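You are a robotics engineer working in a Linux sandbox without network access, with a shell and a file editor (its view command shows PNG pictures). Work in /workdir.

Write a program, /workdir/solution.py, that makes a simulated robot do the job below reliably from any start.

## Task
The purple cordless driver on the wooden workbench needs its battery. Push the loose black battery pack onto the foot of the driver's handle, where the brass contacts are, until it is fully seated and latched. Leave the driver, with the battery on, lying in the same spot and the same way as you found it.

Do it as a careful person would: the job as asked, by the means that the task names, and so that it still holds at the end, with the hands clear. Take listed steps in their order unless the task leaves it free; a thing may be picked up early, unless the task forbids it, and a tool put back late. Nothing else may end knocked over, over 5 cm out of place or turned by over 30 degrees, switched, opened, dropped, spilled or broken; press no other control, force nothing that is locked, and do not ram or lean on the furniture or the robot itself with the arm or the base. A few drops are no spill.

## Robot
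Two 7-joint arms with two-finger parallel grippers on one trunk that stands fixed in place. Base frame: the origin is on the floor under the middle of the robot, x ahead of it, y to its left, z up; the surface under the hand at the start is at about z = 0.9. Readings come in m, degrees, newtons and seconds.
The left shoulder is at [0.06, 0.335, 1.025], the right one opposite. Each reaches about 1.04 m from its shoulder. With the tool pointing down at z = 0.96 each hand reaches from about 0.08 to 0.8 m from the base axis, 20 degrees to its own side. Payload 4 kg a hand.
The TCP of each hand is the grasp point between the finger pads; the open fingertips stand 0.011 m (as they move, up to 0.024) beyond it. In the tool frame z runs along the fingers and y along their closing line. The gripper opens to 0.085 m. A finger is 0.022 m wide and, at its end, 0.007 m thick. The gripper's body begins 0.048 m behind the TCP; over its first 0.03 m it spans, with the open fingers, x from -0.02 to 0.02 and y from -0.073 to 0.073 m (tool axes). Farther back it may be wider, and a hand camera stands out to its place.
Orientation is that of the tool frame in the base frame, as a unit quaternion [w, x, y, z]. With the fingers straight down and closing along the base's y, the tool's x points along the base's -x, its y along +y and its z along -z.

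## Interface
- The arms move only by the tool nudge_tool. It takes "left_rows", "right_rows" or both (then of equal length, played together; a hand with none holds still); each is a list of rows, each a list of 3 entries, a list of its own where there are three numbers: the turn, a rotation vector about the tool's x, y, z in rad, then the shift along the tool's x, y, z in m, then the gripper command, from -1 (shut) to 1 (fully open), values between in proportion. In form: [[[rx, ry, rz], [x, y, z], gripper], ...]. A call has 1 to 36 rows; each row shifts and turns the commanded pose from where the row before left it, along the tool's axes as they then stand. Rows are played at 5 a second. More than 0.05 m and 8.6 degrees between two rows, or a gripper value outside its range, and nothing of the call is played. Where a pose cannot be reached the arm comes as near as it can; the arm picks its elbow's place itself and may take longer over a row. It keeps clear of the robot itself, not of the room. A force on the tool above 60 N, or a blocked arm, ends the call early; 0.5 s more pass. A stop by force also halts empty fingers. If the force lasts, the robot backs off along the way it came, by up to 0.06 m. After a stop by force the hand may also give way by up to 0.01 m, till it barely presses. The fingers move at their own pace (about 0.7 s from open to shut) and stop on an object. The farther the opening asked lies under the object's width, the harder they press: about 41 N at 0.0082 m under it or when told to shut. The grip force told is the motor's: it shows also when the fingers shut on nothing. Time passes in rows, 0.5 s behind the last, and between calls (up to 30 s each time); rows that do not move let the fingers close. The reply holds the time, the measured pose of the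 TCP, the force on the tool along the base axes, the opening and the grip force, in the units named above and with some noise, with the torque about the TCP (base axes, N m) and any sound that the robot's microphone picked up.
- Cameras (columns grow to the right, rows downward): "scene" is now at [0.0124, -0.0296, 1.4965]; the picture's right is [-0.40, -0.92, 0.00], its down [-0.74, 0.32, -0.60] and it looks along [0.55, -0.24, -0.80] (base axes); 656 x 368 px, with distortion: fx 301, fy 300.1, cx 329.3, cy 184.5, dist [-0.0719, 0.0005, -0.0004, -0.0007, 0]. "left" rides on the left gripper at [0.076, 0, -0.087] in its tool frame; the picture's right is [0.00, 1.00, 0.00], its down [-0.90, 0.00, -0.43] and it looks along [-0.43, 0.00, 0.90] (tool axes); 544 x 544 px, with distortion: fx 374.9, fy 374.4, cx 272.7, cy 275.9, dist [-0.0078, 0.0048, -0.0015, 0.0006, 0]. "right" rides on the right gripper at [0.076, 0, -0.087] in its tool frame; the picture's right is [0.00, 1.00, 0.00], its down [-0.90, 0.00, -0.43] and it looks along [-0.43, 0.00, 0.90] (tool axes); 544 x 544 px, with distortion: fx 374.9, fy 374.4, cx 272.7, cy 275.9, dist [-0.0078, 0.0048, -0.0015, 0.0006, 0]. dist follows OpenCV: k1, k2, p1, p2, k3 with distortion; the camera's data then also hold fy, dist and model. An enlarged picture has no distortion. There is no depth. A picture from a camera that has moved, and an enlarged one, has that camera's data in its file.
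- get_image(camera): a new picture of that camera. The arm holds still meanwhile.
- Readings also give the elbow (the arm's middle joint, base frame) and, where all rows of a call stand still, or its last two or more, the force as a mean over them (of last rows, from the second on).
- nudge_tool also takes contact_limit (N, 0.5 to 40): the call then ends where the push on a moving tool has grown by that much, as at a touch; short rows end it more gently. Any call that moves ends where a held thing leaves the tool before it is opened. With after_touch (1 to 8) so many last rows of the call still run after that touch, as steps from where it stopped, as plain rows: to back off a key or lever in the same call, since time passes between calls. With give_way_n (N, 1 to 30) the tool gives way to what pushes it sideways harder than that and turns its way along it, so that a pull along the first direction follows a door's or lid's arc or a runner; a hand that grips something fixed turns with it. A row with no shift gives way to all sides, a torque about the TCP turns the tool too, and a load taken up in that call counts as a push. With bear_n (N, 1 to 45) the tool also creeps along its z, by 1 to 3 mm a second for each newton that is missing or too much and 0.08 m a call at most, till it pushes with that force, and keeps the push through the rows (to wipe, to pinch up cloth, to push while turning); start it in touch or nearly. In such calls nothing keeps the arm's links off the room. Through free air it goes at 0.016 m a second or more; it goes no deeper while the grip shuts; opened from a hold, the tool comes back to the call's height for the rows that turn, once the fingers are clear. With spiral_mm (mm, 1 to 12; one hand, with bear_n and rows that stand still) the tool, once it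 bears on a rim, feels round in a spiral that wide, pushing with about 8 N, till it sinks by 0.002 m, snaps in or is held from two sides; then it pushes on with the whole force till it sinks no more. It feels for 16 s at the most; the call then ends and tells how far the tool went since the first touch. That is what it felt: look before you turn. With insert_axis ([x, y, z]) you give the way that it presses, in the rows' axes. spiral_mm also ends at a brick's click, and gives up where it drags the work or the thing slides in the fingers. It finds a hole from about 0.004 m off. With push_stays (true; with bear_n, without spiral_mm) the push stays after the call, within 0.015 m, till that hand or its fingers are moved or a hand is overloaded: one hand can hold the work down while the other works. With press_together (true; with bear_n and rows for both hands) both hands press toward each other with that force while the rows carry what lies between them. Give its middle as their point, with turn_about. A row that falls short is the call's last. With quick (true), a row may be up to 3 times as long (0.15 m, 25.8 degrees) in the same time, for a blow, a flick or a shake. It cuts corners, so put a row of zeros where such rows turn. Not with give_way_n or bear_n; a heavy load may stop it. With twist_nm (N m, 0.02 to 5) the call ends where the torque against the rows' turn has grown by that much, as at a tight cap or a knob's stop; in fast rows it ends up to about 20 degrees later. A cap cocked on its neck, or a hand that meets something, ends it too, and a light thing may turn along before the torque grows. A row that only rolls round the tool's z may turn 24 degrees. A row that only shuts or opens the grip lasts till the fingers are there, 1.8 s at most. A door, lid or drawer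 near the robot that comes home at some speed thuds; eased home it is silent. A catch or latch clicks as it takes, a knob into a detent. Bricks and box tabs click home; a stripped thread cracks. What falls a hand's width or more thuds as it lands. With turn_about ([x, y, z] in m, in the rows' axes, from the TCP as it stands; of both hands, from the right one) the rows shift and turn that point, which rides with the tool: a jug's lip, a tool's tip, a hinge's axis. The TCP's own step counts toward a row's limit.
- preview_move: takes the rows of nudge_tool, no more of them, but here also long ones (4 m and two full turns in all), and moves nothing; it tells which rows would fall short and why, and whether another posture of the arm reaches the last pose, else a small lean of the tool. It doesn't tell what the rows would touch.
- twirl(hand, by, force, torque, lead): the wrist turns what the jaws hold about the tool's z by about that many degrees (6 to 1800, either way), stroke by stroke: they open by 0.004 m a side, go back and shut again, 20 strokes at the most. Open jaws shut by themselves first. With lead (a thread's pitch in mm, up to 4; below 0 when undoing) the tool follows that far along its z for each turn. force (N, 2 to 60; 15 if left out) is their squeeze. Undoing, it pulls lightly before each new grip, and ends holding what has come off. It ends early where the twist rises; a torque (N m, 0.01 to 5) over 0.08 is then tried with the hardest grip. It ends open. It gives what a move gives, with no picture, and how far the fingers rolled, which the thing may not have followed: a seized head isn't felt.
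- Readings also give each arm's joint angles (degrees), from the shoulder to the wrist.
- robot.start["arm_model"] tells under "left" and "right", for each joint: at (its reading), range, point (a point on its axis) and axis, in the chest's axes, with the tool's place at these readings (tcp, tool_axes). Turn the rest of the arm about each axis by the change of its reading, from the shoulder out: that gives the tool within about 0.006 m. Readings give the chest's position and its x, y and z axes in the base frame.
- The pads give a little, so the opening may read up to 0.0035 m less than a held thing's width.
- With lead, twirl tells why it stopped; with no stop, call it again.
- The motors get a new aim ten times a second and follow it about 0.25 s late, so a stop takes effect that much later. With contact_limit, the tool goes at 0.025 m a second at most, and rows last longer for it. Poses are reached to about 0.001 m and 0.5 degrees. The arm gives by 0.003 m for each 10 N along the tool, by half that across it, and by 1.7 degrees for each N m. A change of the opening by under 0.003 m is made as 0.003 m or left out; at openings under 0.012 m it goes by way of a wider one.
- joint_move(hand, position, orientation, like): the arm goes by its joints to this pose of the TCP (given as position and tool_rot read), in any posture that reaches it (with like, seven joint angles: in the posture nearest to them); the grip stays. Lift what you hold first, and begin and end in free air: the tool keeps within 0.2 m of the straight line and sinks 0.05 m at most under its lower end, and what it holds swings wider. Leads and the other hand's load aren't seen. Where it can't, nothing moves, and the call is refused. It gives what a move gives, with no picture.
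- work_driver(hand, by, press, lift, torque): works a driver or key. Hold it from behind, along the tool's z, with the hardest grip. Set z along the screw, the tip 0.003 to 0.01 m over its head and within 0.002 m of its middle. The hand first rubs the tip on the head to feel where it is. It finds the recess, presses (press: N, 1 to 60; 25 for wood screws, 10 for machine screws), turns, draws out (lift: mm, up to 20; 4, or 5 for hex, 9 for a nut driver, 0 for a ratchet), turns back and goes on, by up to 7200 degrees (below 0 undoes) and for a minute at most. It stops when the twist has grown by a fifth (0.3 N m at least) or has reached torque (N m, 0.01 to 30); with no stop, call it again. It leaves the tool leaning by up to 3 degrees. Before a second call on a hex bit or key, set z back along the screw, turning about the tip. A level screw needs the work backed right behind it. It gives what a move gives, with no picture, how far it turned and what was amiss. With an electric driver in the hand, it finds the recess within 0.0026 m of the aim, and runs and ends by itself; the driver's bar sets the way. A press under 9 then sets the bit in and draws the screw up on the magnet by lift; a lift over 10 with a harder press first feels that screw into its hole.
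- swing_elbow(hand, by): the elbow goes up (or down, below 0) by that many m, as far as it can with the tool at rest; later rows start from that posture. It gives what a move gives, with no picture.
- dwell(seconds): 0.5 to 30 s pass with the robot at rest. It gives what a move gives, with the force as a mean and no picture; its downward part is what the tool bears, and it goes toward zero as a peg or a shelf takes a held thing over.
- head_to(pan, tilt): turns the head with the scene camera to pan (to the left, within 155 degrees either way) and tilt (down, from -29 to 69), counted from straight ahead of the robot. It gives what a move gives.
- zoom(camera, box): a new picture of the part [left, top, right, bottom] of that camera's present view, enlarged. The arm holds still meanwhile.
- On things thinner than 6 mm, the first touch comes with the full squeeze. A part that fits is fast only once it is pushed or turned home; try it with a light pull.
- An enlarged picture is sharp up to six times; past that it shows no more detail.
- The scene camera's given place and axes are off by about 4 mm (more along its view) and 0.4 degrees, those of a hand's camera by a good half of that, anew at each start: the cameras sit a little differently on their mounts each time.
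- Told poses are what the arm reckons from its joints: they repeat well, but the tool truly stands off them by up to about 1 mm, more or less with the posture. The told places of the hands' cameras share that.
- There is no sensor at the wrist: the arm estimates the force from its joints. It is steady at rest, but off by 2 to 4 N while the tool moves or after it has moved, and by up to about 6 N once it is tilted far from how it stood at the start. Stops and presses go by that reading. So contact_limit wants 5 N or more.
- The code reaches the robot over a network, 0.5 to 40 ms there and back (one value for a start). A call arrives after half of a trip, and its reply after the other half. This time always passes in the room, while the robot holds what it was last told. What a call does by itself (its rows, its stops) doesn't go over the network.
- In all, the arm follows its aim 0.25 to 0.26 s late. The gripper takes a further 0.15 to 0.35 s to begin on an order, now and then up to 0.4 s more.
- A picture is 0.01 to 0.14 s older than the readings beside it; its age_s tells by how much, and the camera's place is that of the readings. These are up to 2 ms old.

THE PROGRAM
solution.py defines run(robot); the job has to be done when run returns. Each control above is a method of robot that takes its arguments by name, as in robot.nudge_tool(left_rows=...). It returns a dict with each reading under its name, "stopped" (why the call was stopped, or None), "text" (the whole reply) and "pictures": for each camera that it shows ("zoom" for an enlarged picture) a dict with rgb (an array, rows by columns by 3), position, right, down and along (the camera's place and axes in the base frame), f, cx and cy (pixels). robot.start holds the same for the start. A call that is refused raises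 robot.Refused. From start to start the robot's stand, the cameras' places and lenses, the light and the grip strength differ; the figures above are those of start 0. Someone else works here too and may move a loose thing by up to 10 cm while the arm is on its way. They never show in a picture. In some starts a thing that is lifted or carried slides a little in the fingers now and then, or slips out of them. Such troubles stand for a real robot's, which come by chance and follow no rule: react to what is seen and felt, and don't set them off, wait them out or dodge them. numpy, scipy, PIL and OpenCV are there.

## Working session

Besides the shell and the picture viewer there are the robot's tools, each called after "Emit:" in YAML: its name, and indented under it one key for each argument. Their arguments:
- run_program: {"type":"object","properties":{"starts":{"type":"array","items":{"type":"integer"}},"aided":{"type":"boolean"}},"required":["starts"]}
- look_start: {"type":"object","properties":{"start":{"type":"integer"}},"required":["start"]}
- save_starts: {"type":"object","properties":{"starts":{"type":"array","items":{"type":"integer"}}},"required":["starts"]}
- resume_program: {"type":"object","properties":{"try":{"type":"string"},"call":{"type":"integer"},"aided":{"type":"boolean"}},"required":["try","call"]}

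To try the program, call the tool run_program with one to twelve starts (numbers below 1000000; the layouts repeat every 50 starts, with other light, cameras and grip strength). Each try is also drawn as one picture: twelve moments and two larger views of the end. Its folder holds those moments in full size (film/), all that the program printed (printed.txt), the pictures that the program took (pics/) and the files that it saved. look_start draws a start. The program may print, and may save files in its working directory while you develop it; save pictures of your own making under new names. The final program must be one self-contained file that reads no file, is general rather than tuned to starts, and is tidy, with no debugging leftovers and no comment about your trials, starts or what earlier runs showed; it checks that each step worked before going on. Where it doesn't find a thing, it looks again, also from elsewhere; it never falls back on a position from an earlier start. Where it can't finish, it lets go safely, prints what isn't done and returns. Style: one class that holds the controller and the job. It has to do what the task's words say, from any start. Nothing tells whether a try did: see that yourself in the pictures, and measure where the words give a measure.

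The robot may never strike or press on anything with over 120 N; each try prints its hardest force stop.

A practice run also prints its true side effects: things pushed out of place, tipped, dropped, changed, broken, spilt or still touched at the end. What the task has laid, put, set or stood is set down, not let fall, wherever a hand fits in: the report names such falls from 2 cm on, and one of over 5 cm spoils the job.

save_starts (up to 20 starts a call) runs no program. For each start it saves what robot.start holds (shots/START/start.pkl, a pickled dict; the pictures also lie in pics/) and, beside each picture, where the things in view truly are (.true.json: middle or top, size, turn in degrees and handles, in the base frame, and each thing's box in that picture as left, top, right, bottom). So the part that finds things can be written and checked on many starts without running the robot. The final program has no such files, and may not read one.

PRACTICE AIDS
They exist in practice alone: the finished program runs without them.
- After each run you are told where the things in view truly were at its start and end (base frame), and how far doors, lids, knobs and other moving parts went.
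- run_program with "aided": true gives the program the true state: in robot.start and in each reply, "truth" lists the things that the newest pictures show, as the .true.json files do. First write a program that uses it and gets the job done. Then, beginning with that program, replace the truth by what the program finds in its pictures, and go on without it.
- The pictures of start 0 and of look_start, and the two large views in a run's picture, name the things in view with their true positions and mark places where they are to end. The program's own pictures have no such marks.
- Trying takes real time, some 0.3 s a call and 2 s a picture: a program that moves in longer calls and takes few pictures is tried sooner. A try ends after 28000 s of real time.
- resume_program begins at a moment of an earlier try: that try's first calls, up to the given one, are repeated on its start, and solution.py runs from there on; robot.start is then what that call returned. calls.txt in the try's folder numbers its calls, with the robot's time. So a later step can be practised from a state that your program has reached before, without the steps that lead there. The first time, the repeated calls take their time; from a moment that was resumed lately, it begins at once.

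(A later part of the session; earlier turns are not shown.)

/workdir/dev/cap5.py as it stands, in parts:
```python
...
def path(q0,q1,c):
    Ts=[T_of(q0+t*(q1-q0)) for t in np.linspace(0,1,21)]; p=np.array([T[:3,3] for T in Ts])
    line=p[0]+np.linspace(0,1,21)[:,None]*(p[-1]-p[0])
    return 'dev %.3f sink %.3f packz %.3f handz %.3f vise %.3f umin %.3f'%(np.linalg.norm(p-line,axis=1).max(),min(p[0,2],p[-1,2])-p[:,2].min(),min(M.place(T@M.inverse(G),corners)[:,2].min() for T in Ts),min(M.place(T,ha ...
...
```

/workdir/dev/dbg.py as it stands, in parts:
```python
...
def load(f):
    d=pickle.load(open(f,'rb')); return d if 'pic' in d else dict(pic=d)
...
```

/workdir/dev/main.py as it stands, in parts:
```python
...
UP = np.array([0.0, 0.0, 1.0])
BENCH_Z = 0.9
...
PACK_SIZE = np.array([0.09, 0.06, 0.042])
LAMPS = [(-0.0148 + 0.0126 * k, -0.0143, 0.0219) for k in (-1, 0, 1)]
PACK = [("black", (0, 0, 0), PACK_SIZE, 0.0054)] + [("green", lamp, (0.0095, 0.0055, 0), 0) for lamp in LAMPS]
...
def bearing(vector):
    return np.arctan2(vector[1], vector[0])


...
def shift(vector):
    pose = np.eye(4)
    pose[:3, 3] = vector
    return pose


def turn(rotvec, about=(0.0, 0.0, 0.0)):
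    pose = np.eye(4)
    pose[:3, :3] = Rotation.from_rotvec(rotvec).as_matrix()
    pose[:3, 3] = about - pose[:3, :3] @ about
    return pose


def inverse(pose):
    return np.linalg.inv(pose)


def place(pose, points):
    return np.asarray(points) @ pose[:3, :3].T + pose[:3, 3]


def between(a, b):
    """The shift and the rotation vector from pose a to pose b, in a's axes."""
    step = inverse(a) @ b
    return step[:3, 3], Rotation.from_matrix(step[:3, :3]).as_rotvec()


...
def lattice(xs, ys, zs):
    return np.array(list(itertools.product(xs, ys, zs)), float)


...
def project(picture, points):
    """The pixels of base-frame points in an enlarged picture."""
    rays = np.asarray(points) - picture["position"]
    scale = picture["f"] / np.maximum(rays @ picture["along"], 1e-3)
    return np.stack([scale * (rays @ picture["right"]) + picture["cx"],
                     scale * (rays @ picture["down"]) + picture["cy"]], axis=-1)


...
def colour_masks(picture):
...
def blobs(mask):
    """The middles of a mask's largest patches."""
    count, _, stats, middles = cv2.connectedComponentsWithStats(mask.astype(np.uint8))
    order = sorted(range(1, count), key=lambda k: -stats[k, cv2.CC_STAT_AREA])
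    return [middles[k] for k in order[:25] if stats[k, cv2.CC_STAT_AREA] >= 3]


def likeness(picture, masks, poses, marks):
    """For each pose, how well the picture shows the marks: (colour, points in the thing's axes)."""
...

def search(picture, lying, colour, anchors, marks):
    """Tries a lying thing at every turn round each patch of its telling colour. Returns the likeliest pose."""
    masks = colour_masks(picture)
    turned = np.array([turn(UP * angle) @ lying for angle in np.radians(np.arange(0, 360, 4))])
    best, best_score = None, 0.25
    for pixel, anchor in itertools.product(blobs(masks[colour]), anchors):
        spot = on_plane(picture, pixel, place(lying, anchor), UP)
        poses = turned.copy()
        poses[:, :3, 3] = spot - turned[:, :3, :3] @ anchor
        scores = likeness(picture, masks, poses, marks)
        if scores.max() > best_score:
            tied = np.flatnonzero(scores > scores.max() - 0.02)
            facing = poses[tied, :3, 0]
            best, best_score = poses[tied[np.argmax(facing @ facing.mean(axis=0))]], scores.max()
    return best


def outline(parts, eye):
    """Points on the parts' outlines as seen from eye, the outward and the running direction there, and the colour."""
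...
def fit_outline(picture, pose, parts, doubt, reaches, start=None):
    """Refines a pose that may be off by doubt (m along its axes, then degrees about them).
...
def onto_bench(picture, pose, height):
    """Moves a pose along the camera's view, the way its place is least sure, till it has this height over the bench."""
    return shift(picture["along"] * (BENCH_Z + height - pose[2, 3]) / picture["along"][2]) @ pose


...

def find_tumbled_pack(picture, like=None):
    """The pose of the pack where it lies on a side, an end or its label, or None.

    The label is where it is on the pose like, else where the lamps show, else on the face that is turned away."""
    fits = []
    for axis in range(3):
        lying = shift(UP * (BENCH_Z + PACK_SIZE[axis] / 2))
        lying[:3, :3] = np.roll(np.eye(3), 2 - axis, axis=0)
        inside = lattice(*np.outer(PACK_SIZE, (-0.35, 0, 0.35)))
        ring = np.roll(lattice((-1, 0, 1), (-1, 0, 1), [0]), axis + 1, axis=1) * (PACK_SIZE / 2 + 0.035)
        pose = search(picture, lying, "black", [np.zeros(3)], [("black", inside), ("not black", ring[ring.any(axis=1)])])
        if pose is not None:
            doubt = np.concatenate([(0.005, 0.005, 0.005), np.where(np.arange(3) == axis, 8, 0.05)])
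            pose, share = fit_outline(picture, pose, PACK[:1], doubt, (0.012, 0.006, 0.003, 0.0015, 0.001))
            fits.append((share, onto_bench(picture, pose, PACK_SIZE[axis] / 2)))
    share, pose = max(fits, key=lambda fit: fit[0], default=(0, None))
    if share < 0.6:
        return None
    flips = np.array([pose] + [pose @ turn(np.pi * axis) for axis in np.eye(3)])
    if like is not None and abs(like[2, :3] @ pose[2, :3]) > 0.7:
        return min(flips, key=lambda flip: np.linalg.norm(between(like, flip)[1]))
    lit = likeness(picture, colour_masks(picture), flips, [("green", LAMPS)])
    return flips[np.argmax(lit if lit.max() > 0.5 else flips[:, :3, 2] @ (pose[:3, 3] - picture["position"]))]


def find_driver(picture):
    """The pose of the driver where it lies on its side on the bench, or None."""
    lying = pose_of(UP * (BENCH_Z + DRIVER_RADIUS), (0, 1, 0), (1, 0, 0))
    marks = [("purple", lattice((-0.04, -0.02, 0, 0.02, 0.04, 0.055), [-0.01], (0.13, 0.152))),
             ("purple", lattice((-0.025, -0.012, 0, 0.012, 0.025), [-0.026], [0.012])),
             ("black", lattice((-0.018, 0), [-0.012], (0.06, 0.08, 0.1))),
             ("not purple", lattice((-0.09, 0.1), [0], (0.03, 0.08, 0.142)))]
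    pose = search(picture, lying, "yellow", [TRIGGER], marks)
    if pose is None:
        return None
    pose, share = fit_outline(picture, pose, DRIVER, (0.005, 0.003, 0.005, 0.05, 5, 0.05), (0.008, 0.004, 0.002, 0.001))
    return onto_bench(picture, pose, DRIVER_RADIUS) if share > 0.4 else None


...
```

Emit:
run_program:
  starts: [0,1,2,3,4,5]
  aided: true

```text
start 0: the program ran to its end; ended at 236 s after 156 calls; force stops 0; side effects: none; picture: runs/034_start0/film.png
truly, at the start (base frame, m): cordless driver middle [0.592, -0.079, 0.928], turned -135.0 degrees; weathered deck board middle [0.339, -0.368, 0.911], turned -137.0 degrees; paint brush middle [0.46, -0.403, 0.908], turned 49.0 degrees; driver trigger middle [0.626, -0.059, 0.928], slid to -0.0 (shut 0.0, open 0.007)
truly, at the end (base frame, m): cordless driver middle [0.592, -0.081, 0.929], turned -135.0 degrees; battery pack middle [0.558, 0.037, 0.93], turned 45.0 degrees; driver trigger middle [0.626, -0.06, 0.929], slid to -0.0 (shut 0.0, open 0.007); direction switch middle [0.701, -0.107, 0.933], turned to 0.1 degrees (shut 0.0, open 56.0); paint brush middle [0.46, -0.403, 0.908], turned 49.0 degrees; heat gun middle [0.772, -0.414, 0.935], turned 35.0 degrees; weathered deck board middle [0.339, -0.368, 0.911], turned -137.0 degrees; heat gun cord middle [0.842, -0.326, 0.91]; scaled hose barb middle [0.884, -0.007, 0.922], turned 45.0 degrees; ultrasonic bath power button middle [0.917, -0.174, 0.926], slid to -0.0 (shut 0.0, open 0.002); scaled return nozzle middle [0.955, 0.064, 0.914], turned 45.0 degrees; ultrasonic bath timer knob middle [0.956, -0.127, 0.932], turned to 0.0 degrees (shut 0.0, open 270.0)
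truly, parts that move: driver trigger slides from 0 (shut) to 7 (open) mm: -0 at the start, -0 to -0 on the way, -0 at the end; print key slides from 0 (shut) to 4 (open) mm: -0 at the start, -0 to -0 on the way, -0 at the end; word dial turns from 0 (shut) to 140 (open) degrees: 0 at the start, 0 to 0 on the way, 0 at the end; heat gun switch turns from 0 (shut) to 56 (open) degrees: -0 at the start, -0 to -0 on the way, -0 at the end; direction switch turns from 0 (shut) to 56 (open) degrees: 0 at the start, 0 to 0.1 on the way, 0.1 at the end; ultrasonic bath timer knob turns from 0 (shut) to 270 (open) degrees: 0 at the start, 0 to 0 on the way, 0 at the end; ultrasonic bath power button slides from 0 (shut) to 2 (open) mm: -0 at the start, -0 to -0 on the way, -0 at the end; odd bits drawer slides from 0 (shut) to 115 (open) mm: 0 at the start, 0 to 0 on the way, 0 at the end
INJECT after measure_foot 1
Letting go, because the pack does not sit right in the hand
PRESS snap [15.6, 18.3]
Done: the pack is latched and the driver lies as it was found.

start 1: the program ran to its end; ended at 169 s after 118 calls; force stops 0; side effects: none; picture: runs/034_start1/film.png
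truly, at the start (base frame, m): cordless driver middle [0.663, -0.08, 0.928], turned -135.0 degrees; weathered deck board middle [0.41, -0.368, 0.911], turned -137.0 degrees; paint brush middle [0.53, -0.403, 0.908], turned 49.0 degrees; driver trigger middle [0.697, -0.059, 0.928], slid to -0.0 (shut 0.0, open 0.007)
truly, at the end (base frame, m): cordless driver middle [0.661, -0.073, 0.929], turned -135.0 degrees; battery pack middle [0.627, 0.045, 0.931], turned 45.0 degrees; driver trigger middle [0.695, -0.052, 0.929], slid to -0.0 (shut 0.0, open 0.007); direction switch middle [0.77, -0.1, 0.933], turned to 0.1 degrees (shut 0.0, open 56.0); paint brush middle [0.53, -0.403, 0.908], turned 49.0 degrees; heat gun middle [0.842, -0.415, 0.935], turned 35.0 degrees; weathered deck board middle [0.41, -0.368, 0.911], turned -137.0 degrees; heat gun cord middle [0.913, -0.326, 0.91]; scaled hose barb middle [0.955, -0.007, 0.922], turned 45.0 degrees; ultrasonic bath power button middle [0.988, -0.174, 0.926], slid to -0.0 (shut 0.0, open 0.002); scaled return nozzle middle [1.025, 0.063, 0.914], turned 45.0 degrees; ultrasonic bath timer knob middle [1.027, -0.127, 0.932], turned to 0.0 degrees (shut 0.0, open 270.0)
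truly, parts that move: driver trigger slides from 0 (shut) to 7 (open) mm: -0 at the start, -0 to -0 on the way, -0 at the end; print key slides from 0 (shut) to 4 (open) mm: -0 at the start, -0 to -0 on the way, -0 at the end; word dial turns from 0 (shut) to 140 (open) degrees: 0 at the start, 0 to 0 on the way, 0 at the end; heat gun switch turns from 0 (shut) to 56 (open) degrees: -0 at the start, -0 to -0 on the way, -0 at the end; vice jaw slides from 0 (shut) to 80 (open) mm: -0 at the start, -0 to -0 on the way, -0 at the end; direction switch turns from 0 (shut) to 56 (open) degrees: 0 at the start, 0 to 0.1 on the way, 0.1 at the end; ultrasonic bath timer knob turns from 0 (shut) to 270 (open) degrees: 0 at the start, 0 to 0 on the way, 0 at the end; ultrasonic bath power button slides from 0 (shut) to 2 (open) mm: -0 at the start, -0 to -0 on the way, -0 at the end
INJECT after carry 1
Letting go, because the pack does not sit right in the hand
PRESS snap [23.9, 28.1]
Done: the pack is latched and the driver lies as it was found.

start 2: the program ran to its end; ended at 246 s after 160 calls; force stops 0; side effects: none; picture: runs/034_start2/film.png
truly, at the start (base frame, m): cordless driver middle [0.663, -0.15, 0.928], turned -135.0 degrees; weathered deck board middle [0.41, -0.438, 0.911], turned -137.0 degrees; paint brush middle [0.53, -0.474, 0.908], turned 49.0 degrees; driver trigger middle [0.697, -0.13, 0.928], slid to -0.0 (shut 0.0, open 0.007); direction switch middle [0.771, -0.178, 0.934], turned to 0.0 degrees (shut 0.0, open 56.0)
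truly, at the end (base frame, m): cordless driver middle [0.664, -0.15, 0.929], turned -135.0 degrees; battery pack middle [0.63, -0.032, 0.931], turned 45.0 degrees; driver trigger middle [0.698, -0.129, 0.929], slid to -0.0 (shut 0.0, open 0.007); direction switch middle [0.773, -0.177, 0.933], turned to 0.1 degrees (shut 0.0, open 56.0); paint brush middle [0.53, -0.474, 0.908], turned 49.0 degrees; weathered deck board middle [0.408, -0.443, 0.911], turned -137.0 degrees; heat gun middle [0.842, -0.485, 0.935], turned 35.0 degrees; scaled hose barb middle [0.955, -0.078, 0.922], turned 45.0 degrees; heat gun cord middle [0.913, -0.397, 0.91]; scaled return nozzle middle [1.025, -0.007, 0.914], turned 45.0 degrees; ultrasonic bath power button middle [0.988, -0.245, 0.926], slid to -0.0 (shut 0.0, open 0.002); ultrasonic bath timer knob middle [1.027, -0.198, 0.932], turned to 0.0 degrees (shut 0.0, open 270.0); word dial middle [0.633, -0.711, 0.995], turned to 0.0 degrees (shut 0.0, open 140.0)
truly, parts that move: driver trigger slides from 0 (shut) to 7 (open) mm: -0 at the start, -0 to -0 on the way, -0 at the end; direction switch turns from 0 (shut) to 56 (open) degrees: 0 at the start, 0 to 0.1 on the way, 0.1 at the end; word dial turns from 0 (shut) to 140 (open) degrees: 0 at the start, 0 to 0 on the way, 0 at the end; print key slides from 0 (shut) to 4 (open) mm: -0 at the start, -0 to -0 on the way, -0 at the end; heat gun switch turns from 0 (shut) to 56 (open) degrees: -0 at the start, -0 to -0 on the way, -0 at the end; ultrasonic bath timer knob turns from 0 (shut) to 270 (open) degrees: 0 at the start, 0 to 0 on the way, 0 at the end; ultrasonic bath power button slides from 0 (shut) to 2 (open) mm: -0 at the start, -0 to -0 on the way, -0 at the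 end
INJECT after held_pack 2
Letting go, because the pack does not sit right in the hand
PRESS snap [19.3, 20.1]
Done: the pack is latched and the driver lies as it was found.

start 3: the program ran to its end; ended at 180 s after 195 calls; force stops 0; side effects: none; picture: runs/034_start3/film.png
truly, at the start (base frame, m): cordless driver middle [0.592, -0.15, 0.928], turned -135.0 degrees; driver trigger middle [0.626, -0.13, 0.928], slid to -0.0 (shut 0.0, open 0.007); weathered deck board middle [0.339, -0.438, 0.911], turned -137.0 degrees; battery pack middle [0.813, 0.035, 0.921], turned 45.0 degrees; paint brush middle [0.46, -0.474, 0.908], turned 49.0 degrees; direction switch middle [0.701, -0.178, 0.934], turned to 0.0 degrees (shut 0.0, open 56.0)
truly, at the end (base frame, m): cordless driver middle [0.592, -0.15, 0.928], turned -135.0 degrees; direction switch middle [0.701, -0.178, 0.934], turned to 0.0 degrees (shut 0.0, open 56.0); battery pack middle [0.777, -0.196, 0.926], turned 53.0 degrees; driver trigger middle [0.626, -0.13, 0.928], slid to -0.0 (shut 0.0, open 0.007); heat gun switch middle [0.724, -0.457, 0.981], turned to -0.0 degrees (shut 0.0, open 56.0); ultrasonic bath power button middle [0.917, -0.245, 0.926], slid to -0.0 (shut 0.0, open 0.002); scaled hose barb middle [0.884, -0.078, 0.922], turned 45.0 degrees; ultrasonic bath timer knob middle [0.956, -0.198, 0.932], turned to 0.0 degrees (shut 0.0, open 270.0); heat gun cord middle [0.843, -0.397, 0.91]; bath lid middle [1.048, -0.242, 1.096], turned -135.0 degrees; heat gun middle [0.771, -0.485, 0.935], turned 35.0 degrees; ultrasonic bath middle [1.048, -0.242, 0.99], turned -135.0 degrees; scaled return nozzle middle [0.955, -0.007, 0.914], turned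 45.0 degrees; mosaic blue drawer middle [1.111, -0.328, 1.249], slid to -0.0 (shut 0.0, open 0.115); lid middle [1.064, 0.017, 1.081], turned -125.0 degrees; small glands drawer middle [1.037, -0.401, 1.385], slid to 0.0 (shut 0.0, open 0.115)
truly, parts that move: driver trigger slides from 0 (shut) to 7 (open) mm: -0 at the start, -0 to -0 on the way, -0 at the end; direction switch turns from 0 (shut) to 56 (open) degrees: 0 at the start, 0 to 0 on the way, 0 at the end; word dial turns from 0 (shut) to 140 (open) degrees: 0 at the start, 0 to 0 on the way, 0 at the end; heat gun switch turns from 0 (shut) to 56 (open) degrees: -0 at the start, -0 to -0 on the way, -0 at the end; print key slides from 0 (shut) to 4 (open) mm: -0 at the start, -0 to -0 on the way, -0 at the end; ultrasonic bath timer knob turns from 0 (shut) to 270 (open) degrees: 0 at the start, 0 to 0 on the way, 0 at the end; ultrasonic bath power button slides from 0 (shut) to 2 (open) mm: -0 at the start, -0 to -0 on the way, -0 at the end; returns drawer slides from 0 (shut) to 115 (open) mm: 0 at the start, 0 to 0 on the way, 0 at the end
INJECT after swing 3
Letting go, because the pack does not sit right in the hand
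Letting go, because the right camera lost sight of what the hand was to take
Letting go, because the right camera lost sight of what the hand was to take
Letting go, because the right camera lost sight of what the hand was to take
Letting go, because the right camera lost sight of what the hand was to take
Not done: the pack is not latched.

start 4: the program ran to its end; ended at 106 s after 76 calls; force stops 0; side effects: none; picture: runs/034_start4/film.png
truly, at the start (base frame, m): cordless driver middle [0.627, -0.115, 0.928], turned -135.0 degrees; weathered deck board middle [0.375, -0.403, 0.911], turned -137.0 degrees; driver trigger middle [0.661, -0.094, 0.928], slid to -0.0 (shut 0.0, open 0.007); paint brush middle [0.495, -0.439, 0.908], turned 49.0 degrees; direction switch middle [0.736, -0.142, 0.934], turned to 0.0 degrees (shut 0.0, open 56.0)
truly, at the end (base frame, m): cordless driver middle [0.627, -0.117, 0.929], turned -135.0 degrees; battery pack middle [0.593, 0.0, 0.931], turned 45.0 degrees; driver trigger middle [0.661, -0.097, 0.929], slid to -0.0 (shut 0.0, open 0.007); direction switch middle [0.736, -0.144, 0.933], turned to 0.1 degrees (shut 0.0, open 56.0); paint brush middle [0.495, -0.439, 0.908], turned 49.0 degrees; weathered deck board middle [0.375, -0.403, 0.911], turned -137.0 degrees; heat gun middle [0.807, -0.45, 0.935], turned 35.0 degrees; scaled hose barb middle [0.919, -0.043, 0.922], turned 45.0 degrees; heat gun cord middle [0.877, -0.362, 0.91]; ultrasonic bath power button middle [0.953, -0.21, 0.926], slid to -0.0 (shut 0.0, open 0.002); scaled return nozzle middle [0.99, 0.028, 0.914], turned 45.0 degrees; word dial middle [0.597, -0.675, 0.995], turned to 0.0 degrees (shut 0.0, open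 140.0); ultrasonic bath timer knob middle [0.991, -0.162, 0.932], turned to 0.0 degrees (shut 0.0, open 270.0)
truly, parts that move: driver trigger slides from 0 (shut) to 7 (open) mm: -0 at the start, -0 to -0 on the way, -0 at the end; direction switch turns from 0 (shut) to 56 (open) degrees: 0 at the start, 0 to 0.1 on the way, 0.1 at the end; print key slides from 0 (shut) to 4 (open) mm: -0 at the start, -0 to -0 on the way, -0 at the end; word dial turns from 0 (shut) to 140 (open) degrees: 0 at the start, 0 to 0 on the way, 0 at the end; heat gun switch turns from 0 (shut) to 56 (open) degrees: -0 at the start, -0 to -0 on the way, -0 at the end; ultrasonic bath power button slides from 0 (shut) to 2 (open) mm: -0 at the start, -0 to -0 on the way, -0 at the end; ultrasonic bath timer knob turns from 0 (shut) to 270 (open) degrees: 0 at the start, 0 to 0 on the way, 0 at the end
INJECT offset (-0.07, -0.07, 0)
PRESS snap [16.9, 19.5]
Done: the pack is latched and the driver lies as it was found.

start 5: the program ran to its end; ended at 107 s after 75 calls; force stops 0; side effects: none; picture: runs/034_start5/film.png
truly, at the start (base frame, m): cordless driver middle [0.592, -0.08, 0.928], turned -135.0 degrees; driver trigger middle [0.626, -0.059, 0.928], slid to -0.0 (shut 0.0, open 0.007); weathered deck board middle [0.339, -0.368, 0.911], turned -137.0 degrees; paint brush middle [0.46, -0.403, 0.908], turned 49.0 degrees; direction switch middle [0.701, -0.107, 0.934], turned to 0.0 degrees (shut 0.0, open 56.0); battery pack middle [0.813, 0.106, 0.921], turned 45.0 degrees
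truly, at the end (base frame, m): cordless driver middle [0.593, -0.079, 0.929], turned -135.0 degrees; battery pack middle [0.56, 0.039, 0.93], turned 45.0 degrees; driver trigger middle [0.627, -0.058, 0.929], slid to -0.0 (shut 0.0, open 0.007); direction switch middle [0.702, -0.107, 0.933], turned to 0.1 degrees (shut 0.0, open 56.0); paint brush middle [0.46, -0.403, 0.908], turned 49.0 degrees; heat gun middle [0.771, -0.415, 0.935], turned 35.0 degrees; weathered deck board middle [0.339, -0.368, 0.911], turned -137.0 degrees; scaled hose barb middle [0.884, -0.007, 0.922], turned 45.0 degrees; heat gun cord middle [0.842, -0.326, 0.91]; ultrasonic bath power button middle [0.917, -0.174, 0.926], slid to -0.0 (shut 0.0, open 0.002); scaled return nozzle middle [0.955, 0.063, 0.914], turned 45.0 degrees; word dial middle [0.562, -0.64, 0.995], turned to 0.0 degrees (shut 0.0, open 140.0); ultrasonic bath timer knob middle [0.956, -0.127, 0.932], turned to 0.0 degrees (shut 0.0, open 270.0); tag printer middle [0.521, -0.635, 0.948], turned -135.0 degrees
truly, parts that move: driver trigger slides from 0 (shut) to 7 (open) mm: -0 at the start, -0 to -0 on the way, -0 at the end; direction switch turns from 0 (shut) to 56 (open) degrees: 0 at the start, 0 to 0.1 on the way, 0.1 at the end; print key slides from 0 (shut) to 4 (open) mm: -0 at the start, -0 to -0 on the way, -0 at the end; word dial turns from 0 (shut) to 140 (open) degrees: 0 at the start, 0 to 0 on the way, 0 at the end; heat gun switch turns from 0 (shut) to 56 (open) degrees: -0 at the start, -0 to -0 on the way, -0 at the end; ultrasonic bath timer knob turns from 0 (shut) to 270 (open) degrees: 0 at the start, 0 to 0 on the way, 0 at the end; ultrasonic bath power button slides from 0 (shut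) to 2 (open) mm: -0 at the start, -0 to -0 on the way, -0 at the end; odd bits drawer slides from 0 (shut) to 115 (open) mm: 0 at the start, 0 to 0 on the way, 0 at the end
INJECT offset (-0.07, 0.07, 0)
PRESS snap [24.2, 26.2]
Done: the pack is latched and the driver lies as it was found.
```

```bash
cd /workdir && grep -v '^      fit' runs/034_start3/log.txt | sed -n 44,66p | cut -c1-170; grep -n -B8 'find_tumbled_pack' runs/034_start3/log.txt | grep 'fit\|tumb' | head -24; ls runs/034_start3/*.pkl | head -22 | tr '\n' ' '; echo; grep -v '^      fit' runs/034_start2/log.txt | sed -n 28,90p | grep '^#' | cut -c1-130
```

```text
  #57 zoom scene [('cor', [0.592, -0.15, 0.928], -135.0, 90)]
    find_pack None
  #61 zoom scene [('cor', [0.592, -0.15, 0.928], -135.0, 90)]
    find_pack None
  #65 zoom scene [('cor', [0.592, -0.15, 0.928], -135.0, 90)]
    find_pack None
  #69 zoom scene [('cor', [0.592, -0.15, 0.928], -135.0, 90)]
    find_tumbled_pack (array([ 0.7809, -0.1963,  0.921 ]), 54.9)
#70 83.1 r [0.4202, -0.3996, 1.1504] g85.1 F[2, 1, 0] q[-16, 7, -6, 79, 1, 93, 83]  
#71 85.8 r [0.7889, -0.1844, 1.0833] g85.1 F[2, -1, 0] q[12, 47, 5, 33, -4, 76, 45]  
#72 86.9 r [0.736, -0.1945, 1.0742] g85.1 F[1, 0, 1] q[14, 36, 7, 55, -6, 64, 47]  
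  #74 zoom right [('cor', [0.592, -0.15, 0.928], -135.0, 90), ('bat', [0.777, -0.196, 0.926], 53.0, 175)]
    find_pack None
    find_tumbled_pack None
#75 89.3 r [0.7088, -0.2008, 1.1575] g85.1 F[1, -1, -2] q[14, 33, 7, 46, -5, 77, 46]  
  #77 zoom right [('cor', [0.592, -0.15, 0.928], -135.0, 90), ('bat', [0.777, -0.196, 0.926], 53.0, 175)]
    find_pack None
    find_tumbled_pack None
#78 91.3 l [0.4197, 0.38, 1.1503] g85.1 F[1, 0, 1] q[-12, 7, -5, 80, 0, 93, 98]  
#79 92.0 l [0.4197, 0.38, 1.1503] g85.1 F[1, 1, 1] q[-12, 7, -5, 80, 0, 93, 98]  
#80 94.7 r [0.4198, -0.4005, 1.1509] g85.1 F[2, 1, -1] q[-13, 7, -2, 80, 0, 93, 84]  
  #84 zoom scene [('cor', [0.592, -0.15, 0.928], -135.0, 90)]
    find_driver (array([ 0.5738, -0.048 ,  0.928 ]), -135.0)
56-      fit 0.18 [ 0.4 -9.2 -1.2] [ 0.   0.  -2.4]
59-      fit 0.39 [ 0.5 -4.4  7.8] [2.4 0.  0. ]
60-      fit 0.64 [ 3.9 -1.1  0.4] [-0.  -8.4 -0. ]
61-      fit 0.69 [  8.1 -16.7  13.9] [ 0.  -0.   2.9]
62:    find_tumbled_pack (array([ 0.7809, -0.1963,  0.921 ]), 54.9)
68-      fit 0.38 [  7.4 -14.6  -8.5] [16.6  0.   0. ]
69-      fit 0.39 [ 9.9 38.6 -8.4] [ 0.  11.7  0. ]
70-      fit 0.41 [-19.   -1.7 -12.2] [-0.   0.  -2.3]
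71:    find_tumbled_pack None
74-      fit 0.34 [-4.   6.7 -1.1] [-0.  -0.  19.9]
76-      fit 0.32 [ 1.5  0.3 -2.4] [0.4 0.  0. ]
77-      fit 0.33 [2.  3.8 0.1] [-0.   9.9  0. ]
78-      fit 0.21 [ 0.6  3.4 -7.5] [-0.   0.   2.3]
79:    find_tumbled_pack None
97-      fit 0.25 [-6.  -5.6 -1.6] [-0.   0.  11.1]
100-      fit 0.37 [ 1.3 -4.5  9. ] [1.9 0.  0. ]
101-      fit 0.63 [ 3.5 -1.2  0.4] [-0.  -9.6  0. ]
102-      fit 0.42 [17.7 -9.1 12.9] [-0.   0.  22.3]
103:    find_tumbled_pack (array([ 0.7698, -0.2006,  0.93  ]), -127.6)
109-      fit 0.44 [ 7.7 19.6 -3.2] [-2.5 -0.   0. ]
110-      fit 0.37 [-13.9  10.4  -6.2] [-0.  -1.7  0. ]
111-      fit 0.42 [  2.2   1.3 -17.5] [-0.   0.   0.3]
112:    find_tumbled_pack None
116-      fit 0.40 [13.9 -3.8 18.9] [12.2  0.   0. ]
runs/034_start3/z006.pkl runs/034_start3/z010.pkl runs/034_start3/z014.pkl runs/034_start3/z017.pkl runs/034_start3/z022.pkl runs/034_start3/z033.pkl runs/034_start3/z045.pkl runs/034_start3/z049.pkl runs/034_start3/z053.pkl runs/034_start3/z057.pkl runs/034_start3/z061.pkl runs/034_start3/z065.pkl runs/034_start3/z069.pkl runs/034_start3/z074.pkl runs/034_start3/z077.pkl runs/034_start3/z084.pkl runs/034_start3/z088.pkl runs/034_start3/z092.pkl runs/034_start3/z096.pkl runs/034_start3/z100.pkl runs/034_start3/z104.pkl runs/034_start3/z108.pkl 
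#30 46.0 r [0.5616, -0.2028, 0.991] g60.0 F[-1, 0, -2] q[-45, 44, -35, 124, 84, -52, 64]  
#31 47.8 r [0.5628, -0.2017, 0.9538] g60.0 F[-4, -1, 24] q[-43, 49, -33, 124, 82, -51, 70]  
#32 49.9 r [0.5659, -0.1965, 0.9628] g83.2 F[5, 6, 16] q[-43, 48, -33, 124, 82, -50, 69]  
#33 50.9 r [0.5368, -0.2339, 0.9644] g82.4 F[4, 11, 21] q[-49, 48, -31, 126, 89, -55, 68]  
#35 53.8 r [0.5348, -0.2425, 0.9531] g0.0 F[-2, 2, 2] q[-50, 49, -30, 126, 90, -55, 69]  
#36 54.9 l [0.4199, 0.3801, 1.1496] g70.5 F[-1, 0, -1] q[-7, 7, 2, 80, 0, 93, 99]  
#37 58.7 l [0.6342, -0.039, 1.0662] g70.5 F[0, 1, 0] q[29, 34, -1, 62, -7, 58, 17]  
#40 63.7 l [0.6699, -0.0601, 0.9923] g70.5 F[-1, 0, 1] q[29, 42, -2, 61, -7, 51, 18]  
#43 65.5 l [0.669, -0.0594, 0.9925] g70.5 F[-1, 0, 0] q[29, 42, -2, 61, -7, 51, 19]  
#44 68.9 l [0.692, -0.0821, 0.9298] g70.5 F[-1, 0, 2] q[30, 49, -2, 58, -7, 46, 18]  
#45 70.2 l [0.6913, -0.0824, 0.9299] g40.0 F[-1, -2, 2] q[30, 49, -2, 59, -7, 46, 18]  
#46 71.7 l [0.6689, -0.0692, 0.9515] g40.0 F[0, -1, -7] q[33, 60, 2, 26, -4, 85, 13]  
#47 75.5 l [0.6583, -0.0601, 0.952] g40.0 F[0, -1, -9] q[39, 60, 14, 26, -5, 88, -42]  
#48 76.2 l [0.6575, -0.0604, 0.9538] g40.0 F[0, -1, -9] q[39, 60, 14, 26, -5, 88, -42]  
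#49 78.1 r [0.5753, -0.2279, 0.9847] g0.0 F[-2, 1, 1] q[-46, 46, -33, 119, 91, -53, 58]  
#52 81.3 r [0.5512, -0.1011, 0.9782] g0.0 F[-1, 1, 1] q[-30, 48, -36, 129, 60, -53, 85]  
#55 84.1 r [0.5518, -0.1017, 0.9781] g73.9 F[-1, 1, 2] q[-30, 48, -36, 129, 61, -53, 85]  
#56 85.8 r [0.5029, -0.1758, 0.9948] g73.9 F[-2, 1, 2] q[-46, 43, -35, 135, 77, -56, 78]  
#57 87.3 r [0.5743, -0.2712, 1.0708] g73.9 F[-4, 1, 2] q[-53, 34, -34, 114, 101, -59, 38]  
#58 91.2 l [0.6691, -0.0688, 0.9537] g40.0 F[0, -1, -10] q[33, 59, 1, 28, -3, 83, 13]  
#59 94.5 l [0.6907, -0.0821, 0.9304] g40.0 F[-1, 0, -7] q[31, 49, 0, 58, -9, 47, 19]  
#60 96.6 l [0.6914, -0.0824, 0.931] g65.5 F[-1, 0, 1] q[30, 49, 0, 58, -9, 47, 19]  
#61 99.1 l [0.6461, -0.0377, 1.0556] g65.5 F[0, 0, 0] q[29, 35, 0, 61, -8, 58, 19]  
#62 103.8 l [0.42, 0.3801, 1.1501] g65.5 F[1, -2, 0] q[-8, 6, 1, 80, 0, 93, 98]  
#63 105.1 r [0.62, -0.1994, 1.0339] g73.9 F[-4, 2, 1] q[-41, 40, -37, 120, 72, -48, 63]  
#64 108.0 r [0.6601, -0.1593, 1.0299] g73.9 F[-1, 1, 3] q[-15, 25, -36, 117, -16, -19, 29]  
#65 108.8 l [0.42, 0.3801, 1.1501] g65.5 F[0, -1, 0] q[-8, 7, 1, 80, 0, 93, 98]  
#66 115.1 r [0.4197, -0.4, 1.15] g73.9 F[-2, 0, 1] q[-15, 7, -4, 80, 1, 93, 84]  
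#75 120.6 r [0.4198, -0.3999, 1.1498] g85.3 F[-2, -1, 1] q[-15, 7, -4, 80, 1, 93, 84]  
#76 123.1 r [0.5747, -0.1624, 1.0801] g85.3 F[-1, 1, 2] q[26, 33, 16, 56, -8, 92, 86]  
#77 123.8 r [0.5757, -0.1623, 1.0803] g85.3 F[0, 1, 2] q[25, 33, 16, 56, -9, 92, 86]  
#80 128.7 r [0.589, -0.161, 0.9991] g85.3 F[0, 0, 2] q[25, 36, 14, 65, -9, 80, 87]  
#83 130.6 r [0.589, -0.161, 0.9997] g85.3 F[0, 0, 2] q[25, 36, 14, 65, -9, 80, 87]  
#84 134.1 r [0.589, -0.1603, 0.9287] g85.3 F[-1, 2, 2] q[25, 39, 15, 73, -10, 69, 88]  
#85 135.9 r [0.589, -0.1605, 0.9294] g60.0 F[-1, 1, 1] q[25, 39, 15, 73, -10, 69, 88]  
#86 137.2 r [0.5886, -0.1612, 1.0091] g60.0 F[-1, 0, -2] q[25, 36, 14, 64, -9, 82, 87]  
#87 140.7 r [0.5701, -0.1838, 1.0095] g60.0 F[-1, 0, -2] q[21, 32, 9, 70, -5, 78, 34]  
#88 141.8 r [0.5709, -0.1834, 0.9586] g60.0 F[0, 1, -2] q[21, 34, 8, 76, -5, 70, 34]  
#89 143.7 r [0.5715, -0.1832, 0.9293] g60.0 F[0, 0, -2] q[20, 35, 8, 79, -5, 66, 34]  
#90 144.9 r [0.5716, -0.1832, 0.9295] g74.5 F[0, 0, 2] q[20, 35, 8, 79, -5, 66, 34]  
#91 146.8 r [0.5708, -0.1846, 1.0297] g74.5 F[0, 0, 1] q[20, 31, 8, 67, -4, 82, 33]  
#92 150.1 r [0.4195, -0.4005, 1.1496] g74.5 F[0, 1, 0] q[-10, 7, 1, 80, 0, 93, 85]  
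#97 153.4 r [0.4199, -0.4003, 1.1494] g85.3 F[0, 1, 0] q[-10, 7, 1, 80, 0, 93, 85]  
#98 155.3 r [0.4786, -0.2625, 1.042] g85.3 F[-2, 1, 0] q[-16, 3, 2, 122, -58, 49, 103]  
```

```bash
cd /workdir && cat dev/pk.py | head -20; python dev/pk.py /tmp/a.png 3 450 runs/034_start3/z069.pkl runs/034_start3/z074.pkl runs/034_start3/z077.pkl && echo ok
```

```text
import sys,pickle,cv2,numpy as np
out,cols,w=sys.argv[1],int(sys.argv[2]),int(sys.argv[3])
def ld(f):
    if f.endswith('.png'): return cv2.imread(f)
    d=pickle.load(open(f,'rb')); d=d.get('pic',d); return d['rgb'][...,::-1]
ims=[ld(f) for f in sys.argv[4:]]
ims=[cv2.resize(i,(w,int(i.shape[0]*w/i.shape[1])),interpolation=cv2.INTER_AREA) for i in ims]
rows=[]
for k in range(0,len(ims),cols):
    r=ims[k:k+cols]; h=max(i.shape[0] for i in r)
    r=[np.pad(i,((0,h-i.shape[0]),(0,0),(0,0))) for i in r]
    r+= [np.zeros((h,w,3),np.uint8)]*(cols-len(r))
    rows.append(np.hstack(r))
cv2.imwrite(out,np.vstack(rows))
ok
```

View /tmp/a.png

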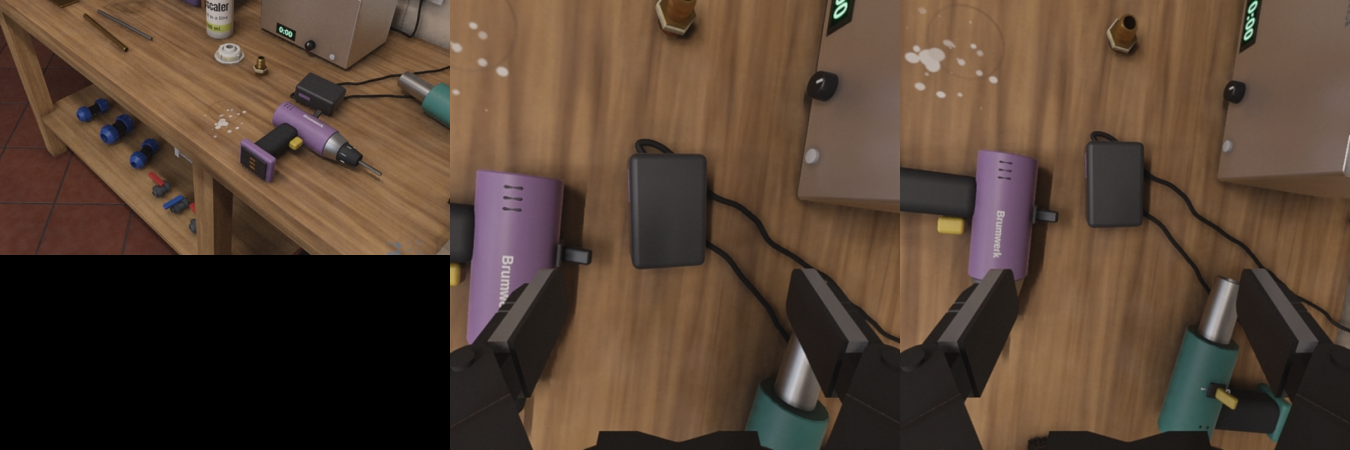

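```bash
cd /workdir && python - <<'E'
s=open('dev/main.py').read()
def rep(a,b):
    global s
    assert s.count(a)==1,(s.count(a),a)
    s=s.replace(a,b)
rep('''def search(picture, lying, colour, anchors, marks):
    """Tries a lying thing at every turn round each patch of its telling colour. Returns the likeliest pose."""
    masks = colour_masks(picture)
''','''def search(picture, lying, colour, anchors, marks, width=0.0):
    """Tries a lying thing at every turn round each patch of its telling colour that is at least width (m) across.

    Returns the likeliest pose, or None."""
    masks = colour_masks(picture)
    across = 1 + int(width * picture["f"] * picture["along"][2] / (BENCH_Z - picture["position"][2]))
    patches = cv2.morphologyEx(masks[colour].astype(np.uint8), cv2.MORPH_OPEN, np.ones((across, across)))
''')
rep("itertools.product(blobs(masks[colour]), anchors)","itertools.product(blobs(patches), anchors)")
rep('''        pose = search(picture, lying, "black", [np.zeros(3)], [("black", inside), ("not black", ring[ring.any(axis=1)])])
        if pose is not None:
            doubt = np.concatenate([(0.005, 0.005, 0.005), np.where(np.arange(3) == axis, 8, 0.05)])
''','''        marks = [("black", inside), ("not black", ring[ring.any(axis=1)])]
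        pose = search(picture, lying, "black", [np.zeros(3)], marks, width=0.02)
        if pose is not None:
            doubt = np.concatenate([(0.005, 0.005, 0.005), np.where(np.arange(3) == axis, 8, 1)])
''')
open('dev/main.py','w').write(s)
E
cat > dev/t_tumb.py <<'E'
import sys,pickle,glob,numpy as np
sys.path.insert(0,'/workdir/dev')
import main as M
np.set_printoptions(precision=3,suppress=True)
fo=M.fit_outline; sh=[]
def g(*a,**k):
    r=fo(*a,**k); sh.append(round(float(r[1]),2)); return r
M.fit_outline=g
for f in sys.argv[1:]:
    d=pickle.load(open(f,'rb')); sh.clear()
    p=M.find_tumbled_pack(d['pic'])
    t=[(t['centre'],t['yaw'],t['tilt']) for t in d['truth'] or [] if t['name']=='battery pack']
    print(f[5:],d['cam'],sh,None if p is None else (p[:3,3],'up',p[2,:3].round(1),'yaw',round(np.degrees(M.bearing(p[:3,0])))),t)
E
python dev/t_tumb.py runs/034_start3/z0{45,49,53,57,61,65,69,74,77}.pkl runs/034_start3/z1{13,16}.pkl runs/029_start3/z0{48,52,56,60,64,68}.pkl 2>&1 | cut -c1-220
```

```text
034_start3/z045.pkl scene [0.33, 0.67, 0.71] (array([ 0.782, -0.197,  0.921]), 'up', array([ 0. ,  0.1, -1. ]), 'yaw', 53) []
034_start3/z049.pkl scene [0.47, 0.65, 0.72] (array([ 0.781, -0.197,  0.921]), 'up', array([ 0. ,  0.1, -1. ]), 'yaw', 52) []
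034_start3/z053.pkl scene [0.33, 0.67, 0.53] (array([ 0.772, -0.199,  0.93 ]), 'up', array([-0., -1., -0.]), 'yaw', -128) []
034_start3/z057.pkl scene [0.61, 0.53, 0.49] (array([ 1.247, -0.056,  0.945]), 'up', array([1., 0., 0.]), 'yaw', 165) []
034_start3/z061.pkl scene [0.58, 0.67, 0.47] (array([ 0.459, -0.654,  0.93 ]), 'up', array([ 0.,  1., -0.]), 'yaw', 46) []
034_start3/z065.pkl scene [0.37, 0.34, 0.31] None []
034_start3/z069.pkl scene [0.31, 0.64, 0.67] (array([ 0.782, -0.198,  0.921]), 'up', array([ 0.,  0., -1.]), 'yaw', 52) []
034_start3/z074.pkl right [0.87, 0.57, 0.7] (array([ 0.778, -0.188,  0.945]), 'up', array([ 1. , -0.1,  0.1]), 'yaw', -177) [([0.777, -0.196, 0.926], 53.0, 175)]
034_start3/z077.pkl right [0.68, 0.67, 0.75] (array([ 0.784, -0.2  ,  0.921]), 'up', array([-0.,  0., -1.]), 'yaw', 51) [([0.777, -0.196, 0.926], 53.0, 175)]
034_start3/z113.pkl right [0.74, 0.51, 0.69] (array([ 0.775, -0.193,  0.945]), 'up', array([ 1. , -0.1,  0.1]), 'yaw', -150) [([0.777, -0.196, 0.926], 53.0, 175)]
034_start3/z116.pkl right [0.67, 0.66, 0.74] (array([ 0.781, -0.202,  0.921]), 'up', array([-0.1, -0.1, -1. ]), 'yaw', 52) [([0.777, -0.196, 0.926], 53.0, 175)]
029_start3/z048.pkl scene [0.4, 0.71, 0.68] (array([ 0.769, -0.203,  0.93 ]), 'up', array([ 0., -1.,  0.]), 'yaw', -123) []
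029_start3/z052.pkl scene [0.35, 0.68, 0.65] (array([ 0.771, -0.201,  0.93 ]), 'up', array([-0., -1., -0.]), 'yaw', -122) []
029_start3/z056.pkl scene [0.54, 0.38, 0.53] None []
029_start3/z060.pkl scene [0.58, 0.71, 0.38] (array([ 0.459, -0.654,  0.93 ]), 'up', array([-0., -1., -0.]), 'yaw', -134) []
029_start3/z064.pkl scene [0.46, 0.25, 0.3] None []
029_start3/z068.pkl scene [0.35, 0.29, 0.57] None []
```

```bash
cd /workdir && python - <<'E'
s=open('dev/main.py').read()
a=s.index('def find_tumbled_pack'); b=s.index('def find_driver')
s=s[:a]+'''def find_tumbled_pack(picture, like=None):
    """The pose of the pack where it lies on a side, an end or its label, or None.

    The label is where it is on the pose like, else where the lamps show, else on the face that is turned away."""
    masks = colour_masks(picture)
    fits = []
    for axis in range(3):
        lying = shift(UP * (BENCH_Z + PACK_SIZE[axis] / 2))
        lying[:3, :3] = np.roll(np.eye(3), 2 - axis, axis=0)
        inside = lattice(*np.outer(PACK_SIZE, (-0.4, 0, 0.4)))
        ring = np.roll(lattice((-1, 0, 1), (-1, 0, 1), [0]), axis + 1, axis=1) * (PACK_SIZE / 2 + 0.035)
        marks = [("black", inside), ("not black", ring[ring.any(axis=1)])]
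        guess = search(picture, lying, "black", [np.zeros(3)], marks, width=0.02)
        if guess is None:
            continue
        doubt = np.concatenate([(0.005, 0.005, 0.005), np.where(np.arange(3) == axis, 8, 0.3)])
        for angle in np.radians((-30, 0, 30)):
            pose = turn(UP * angle, guess[:3, 3]) @ guess
            pose, share = fit_outline(picture, pose, PACK[:1], doubt, (0.012, 0.006, 0.003, 0.0015, 0.001))
            rim, outward, _, _ = outline(PACK[:1], place(inverse(pose), picture["position"]))
            marks = [("black", rim - 0.003 * outward), ("not black", rim + 0.004 * outward)]
            score = share * likeness(picture, masks, pose[None], marks)[0]
            if abs(pose[2, 3] - lying[2, 3]) < 0.015:
                fits.append((score, onto_bench(picture, pose, PACK_SIZE[axis] / 2)))
    if DEBUG: print(sorted([(round(f[0], 2), int(np.argmax(abs(f[1][2, :3])))) for f in fits])[::-1][:6])
    score, pose = max(fits, key=lambda fit: fit[0], default=(0, None))
    if score < 0.5:
        return None
    flips = np.array([pose] + [pose @ turn(np.pi * axis) for axis in np.eye(3)])
    if like is not None and abs(like[2, :3] @ pose[2, :3]) > 0.7:
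        return min(flips, key=lambda flip: np.linalg.norm(between(like, flip)[1]))
    lit = likeness(picture, masks, flips, [("green", LAMPS)])
    return flips[np.argmax(lit if lit.max() > 0.5 else flips[:, :3, 2] @ (pose[:3, 3] - picture["position"]))]


'''+s[b:]
open('/tmp/mainT.py','w').write('DEBUG=1\n'+s)
open('/tmp/main_next.py','w').write(s.replace('''    if DEBUG: print(sorted([(round(f[0], 2), int(np.argmax(abs(f[1][2, :3])))) for f in fits])[::-1][:6])\n''',''))
E
cat > dev/t_tumb.py <<'E'
import sys,pickle,glob,numpy as np,time
sys.path.insert(0,'/tmp')
import mainT as M
np.set_printoptions(precision=3,suppress=True,legacy='1.25')
for f in sys.argv[1:]:
    d=pickle.load(open(f,'rb')); t0=time.time()
    p=M.find_tumbled_pack(d['pic'])
    t=[(t['centre'],t['yaw'],t['tilt']) for t in d['truth'] or [] if t['name']=='battery pack']
    print('    ',f[5:],d['cam'],None if p is None else (p[:3,3].round(3).tolist(),p[2,:3].round(1).tolist(),round(np.degrees(M.bearing(p[:3,0])))),t,'%.1fs'%(time.time()-t0))
E
python dev/t_tumb.py runs/034_start3/z0{45,49,53,57,61,65,69,74,77}.pkl runs/034_start3/z1{13,16}.pkl runs/029_start3/z0{48,52,56,60,64,68}.pkl runs/034_start0/z0{10,14,17}.pkl 2>&1 | cut -c1-220
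```

```text
[(0.49, 2), (0.48, 2), (0.43, 1), (0.42, 1), (0.42, 1), (0.22, 2)]
     034_start3/z045.pkl scene None [] 0.6s
[(0.51, 2), (0.5, 2), (0.44, 1), (0.44, 1), (0.15, 1), (0.13, 0)]
     034_start3/z049.pkl scene ([0.781, -0.196, 0.921], [0.0, 0.0, -1.0], 54) [] 0.6s
[(0.43, 1), (0.43, 1), (0.42, 1), (0.39, 2), (0.2, 2), (0.16, 2)]
     034_start3/z053.pkl scene None [] 0.8s
[(0.2, 0), (0.2, 0), (0.19, 2), (0.19, 1), (0.19, 0), (0.15, 1)]
     034_start3/z057.pkl scene None [] 0.6s
[(0.24, 1), (0.24, 1), (0.24, 1), (0.16, 2), (0.16, 2), (0.09, 0)]
     034_start3/z061.pkl scene None [] 0.6s
[(0.18, 2), (0.15, 2), (0.12, 1), (0.09, 0), (0.09, 0), (0.08, 1)]
     034_start3/z065.pkl scene None [] 0.7s
[(0.52, 2), (0.49, 2), (0.42, 1), (0.42, 1), (0.41, 1), (0.16, 0)]
     034_start3/z069.pkl scene ([0.781, -0.197, 0.921], [-0.0, 0.0, -1.0], 55) [] 0.6s
[(0.43, 2), (0.4, 2), (0.17, 0), (0.16, 1), (0.16, 0), (0.06, 0)]
     034_start3/z074.pkl right None [([0.777, -0.196, 0.926], 53.0, 175)] 0.7s
[(0.11, 2), (0.09, 1), (0.08, 0)]
     034_start3/z077.pkl right None [([0.777, -0.196, 0.926], 53.0, 175)] 0.7s
[(0.34, 1), (0.1, 1)]
     034_start3/z113.pkl right None [([0.777, -0.196, 0.926], 53.0, 175)] 0.8s
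[(0.6, 2), (0.36, 1), (0.33, 2), (0.09, 1), (0.08, 0)]
     034_start3/z116.pkl right ([0.78, -0.197, 0.921], [0.0, -0.0, -1.0], -127) [([0.777, -0.196, 0.926], 53.0, 175)] 0.7s
[(0.47, 1), (0.47, 1), (0.46, 1), (0.43, 2), (0.42, 2), (0.16, 2)]
     029_start3/z048.pkl scene None [] 0.7s
[(0.48, 1), (0.48, 1), (0.47, 1), (0.41, 2), (0.11, 0), (0.11, 0)]
     029_start3/z052.pkl scene None [] 0.7s
[(0.25, 2), (0.23, 0), (0.22, 0), (0.22, 0), (0.16, 2), (0.14, 1)]
     029_start3/z056.pkl scene None [] 0.6s
[(0.27, 1), (0.26, 1), (0.26, 1), (0.18, 2), (0.12, 2), (0.09, 2)]
     029_start3/z060.pkl scene None [] 0.6s
[(0.16, 2), (0.15, 1), (0.14, 2), (0.14, 2), (0.11, 0), (0.09, 1)]
     029_start3/z064.pkl scene None [] 0.6s
[(0.51, 2), (0.49, 1), (0.46, 1), (0.46, 1), (0.44, 2), (0.13, 0)]
     029_start3/z068.pkl scene ([0.78, -0.199, 0.921], [-0.0, 0.0, -1.0], 62) [] 0.7s
[(0.94, 2), (0.94, 2), (0.5, 1), (0.5, 1), (0.15, 0), (0.13, 2)]
     034_start0/z010.pkl scene ([0.817, 0.114, 0.921], [0.0, 0.0, 1.0], 45) [] 0.6s
[(0.21, 2), (0.14, 2), (0.09, 1), (0.08, 0), (0.07, 1), (0.06, 1)]
     034_start0/z014.pkl right None [([0.813, 0.106, 0.921], 45.0, 0)] 0.7s
[(0.14, 2), (0.08, 0), (0.07, 2), (0.05, 2), (0.05, 1), (0.05, 1)]
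     034_start0/z017.pkl right None [([0.813, 0.106, 0.921], 45.0, 0)] 0.8s
```

```bash
cd /workdir && cat > /tmp/v.py <<'E'
import sys,pickle,numpy as np,cv2
sys.path.insert(0,'/tmp')
import mainT as M
ims=[]
for f in sys.argv[1:]:
    p=pickle.load(open(f,'rb'))['pic']
    m=M.colour_masks(p)['black'].astype(np.uint8)
    across=1+int(0.02*p['f']*p['along'][2]/(M.BENCH_Z-p['position'][2]))
    o=cv2.morphologyEx(m,cv2.MORPH_OPEN,np.ones((across,across)))
    im=p['rgb'][...,::-1].copy(); im[m>0]=(im[m>0]*0.5+[120,0,0]); im[o>0]=(im[o>0]*0.5+[0,120,0])
    for axis in range(3):
        lying = M.shift(M.UP * (M.BENCH_Z + M.PACK_SIZE[axis] / 2)); lying[:3, :3] = np.roll(np.eye(3), 2 - axis, axis=0)
        inside = M.lattice(*np.outer(M.PACK_SIZE, (-0.4, 0, 0.4)))
        ring = np.roll(M.lattice((-1, 0, 1), (-1, 0, 1), [0]), axis + 1, axis=1) * (M.PACK_SIZE / 2 + 0.035)
        g=M.search(p,lying,'black',[np.zeros(3)],[("black", inside), ("not black", ring[ring.any(axis=1)])],0.02)
        if g is not None:
            h=cv2.convexHull(np.rint(M.project(p,M.place(g,M.lattice(*np.outer(M.PACK_SIZE,(-.5,.5)))))).astype(np.int32))
            cv2.polylines(im,[h],True,[(0,0,255),(0,255,255),(255,255,255)][axis],2)
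    im=cv2.resize(im,(400,int(400*im.shape[0]/im.shape[1]))); ims.append(np.pad(im,((0,400-im.shape[0]),(0,0),(0,0))))
cv2.imwrite('/tmp/a.png',np.hstack(ims))
E
python /tmp/v.py runs/034_start3/z0{45,74,77}.pkl runs/034_start0/z014.pkl && echo ok
```

```text
ok
```

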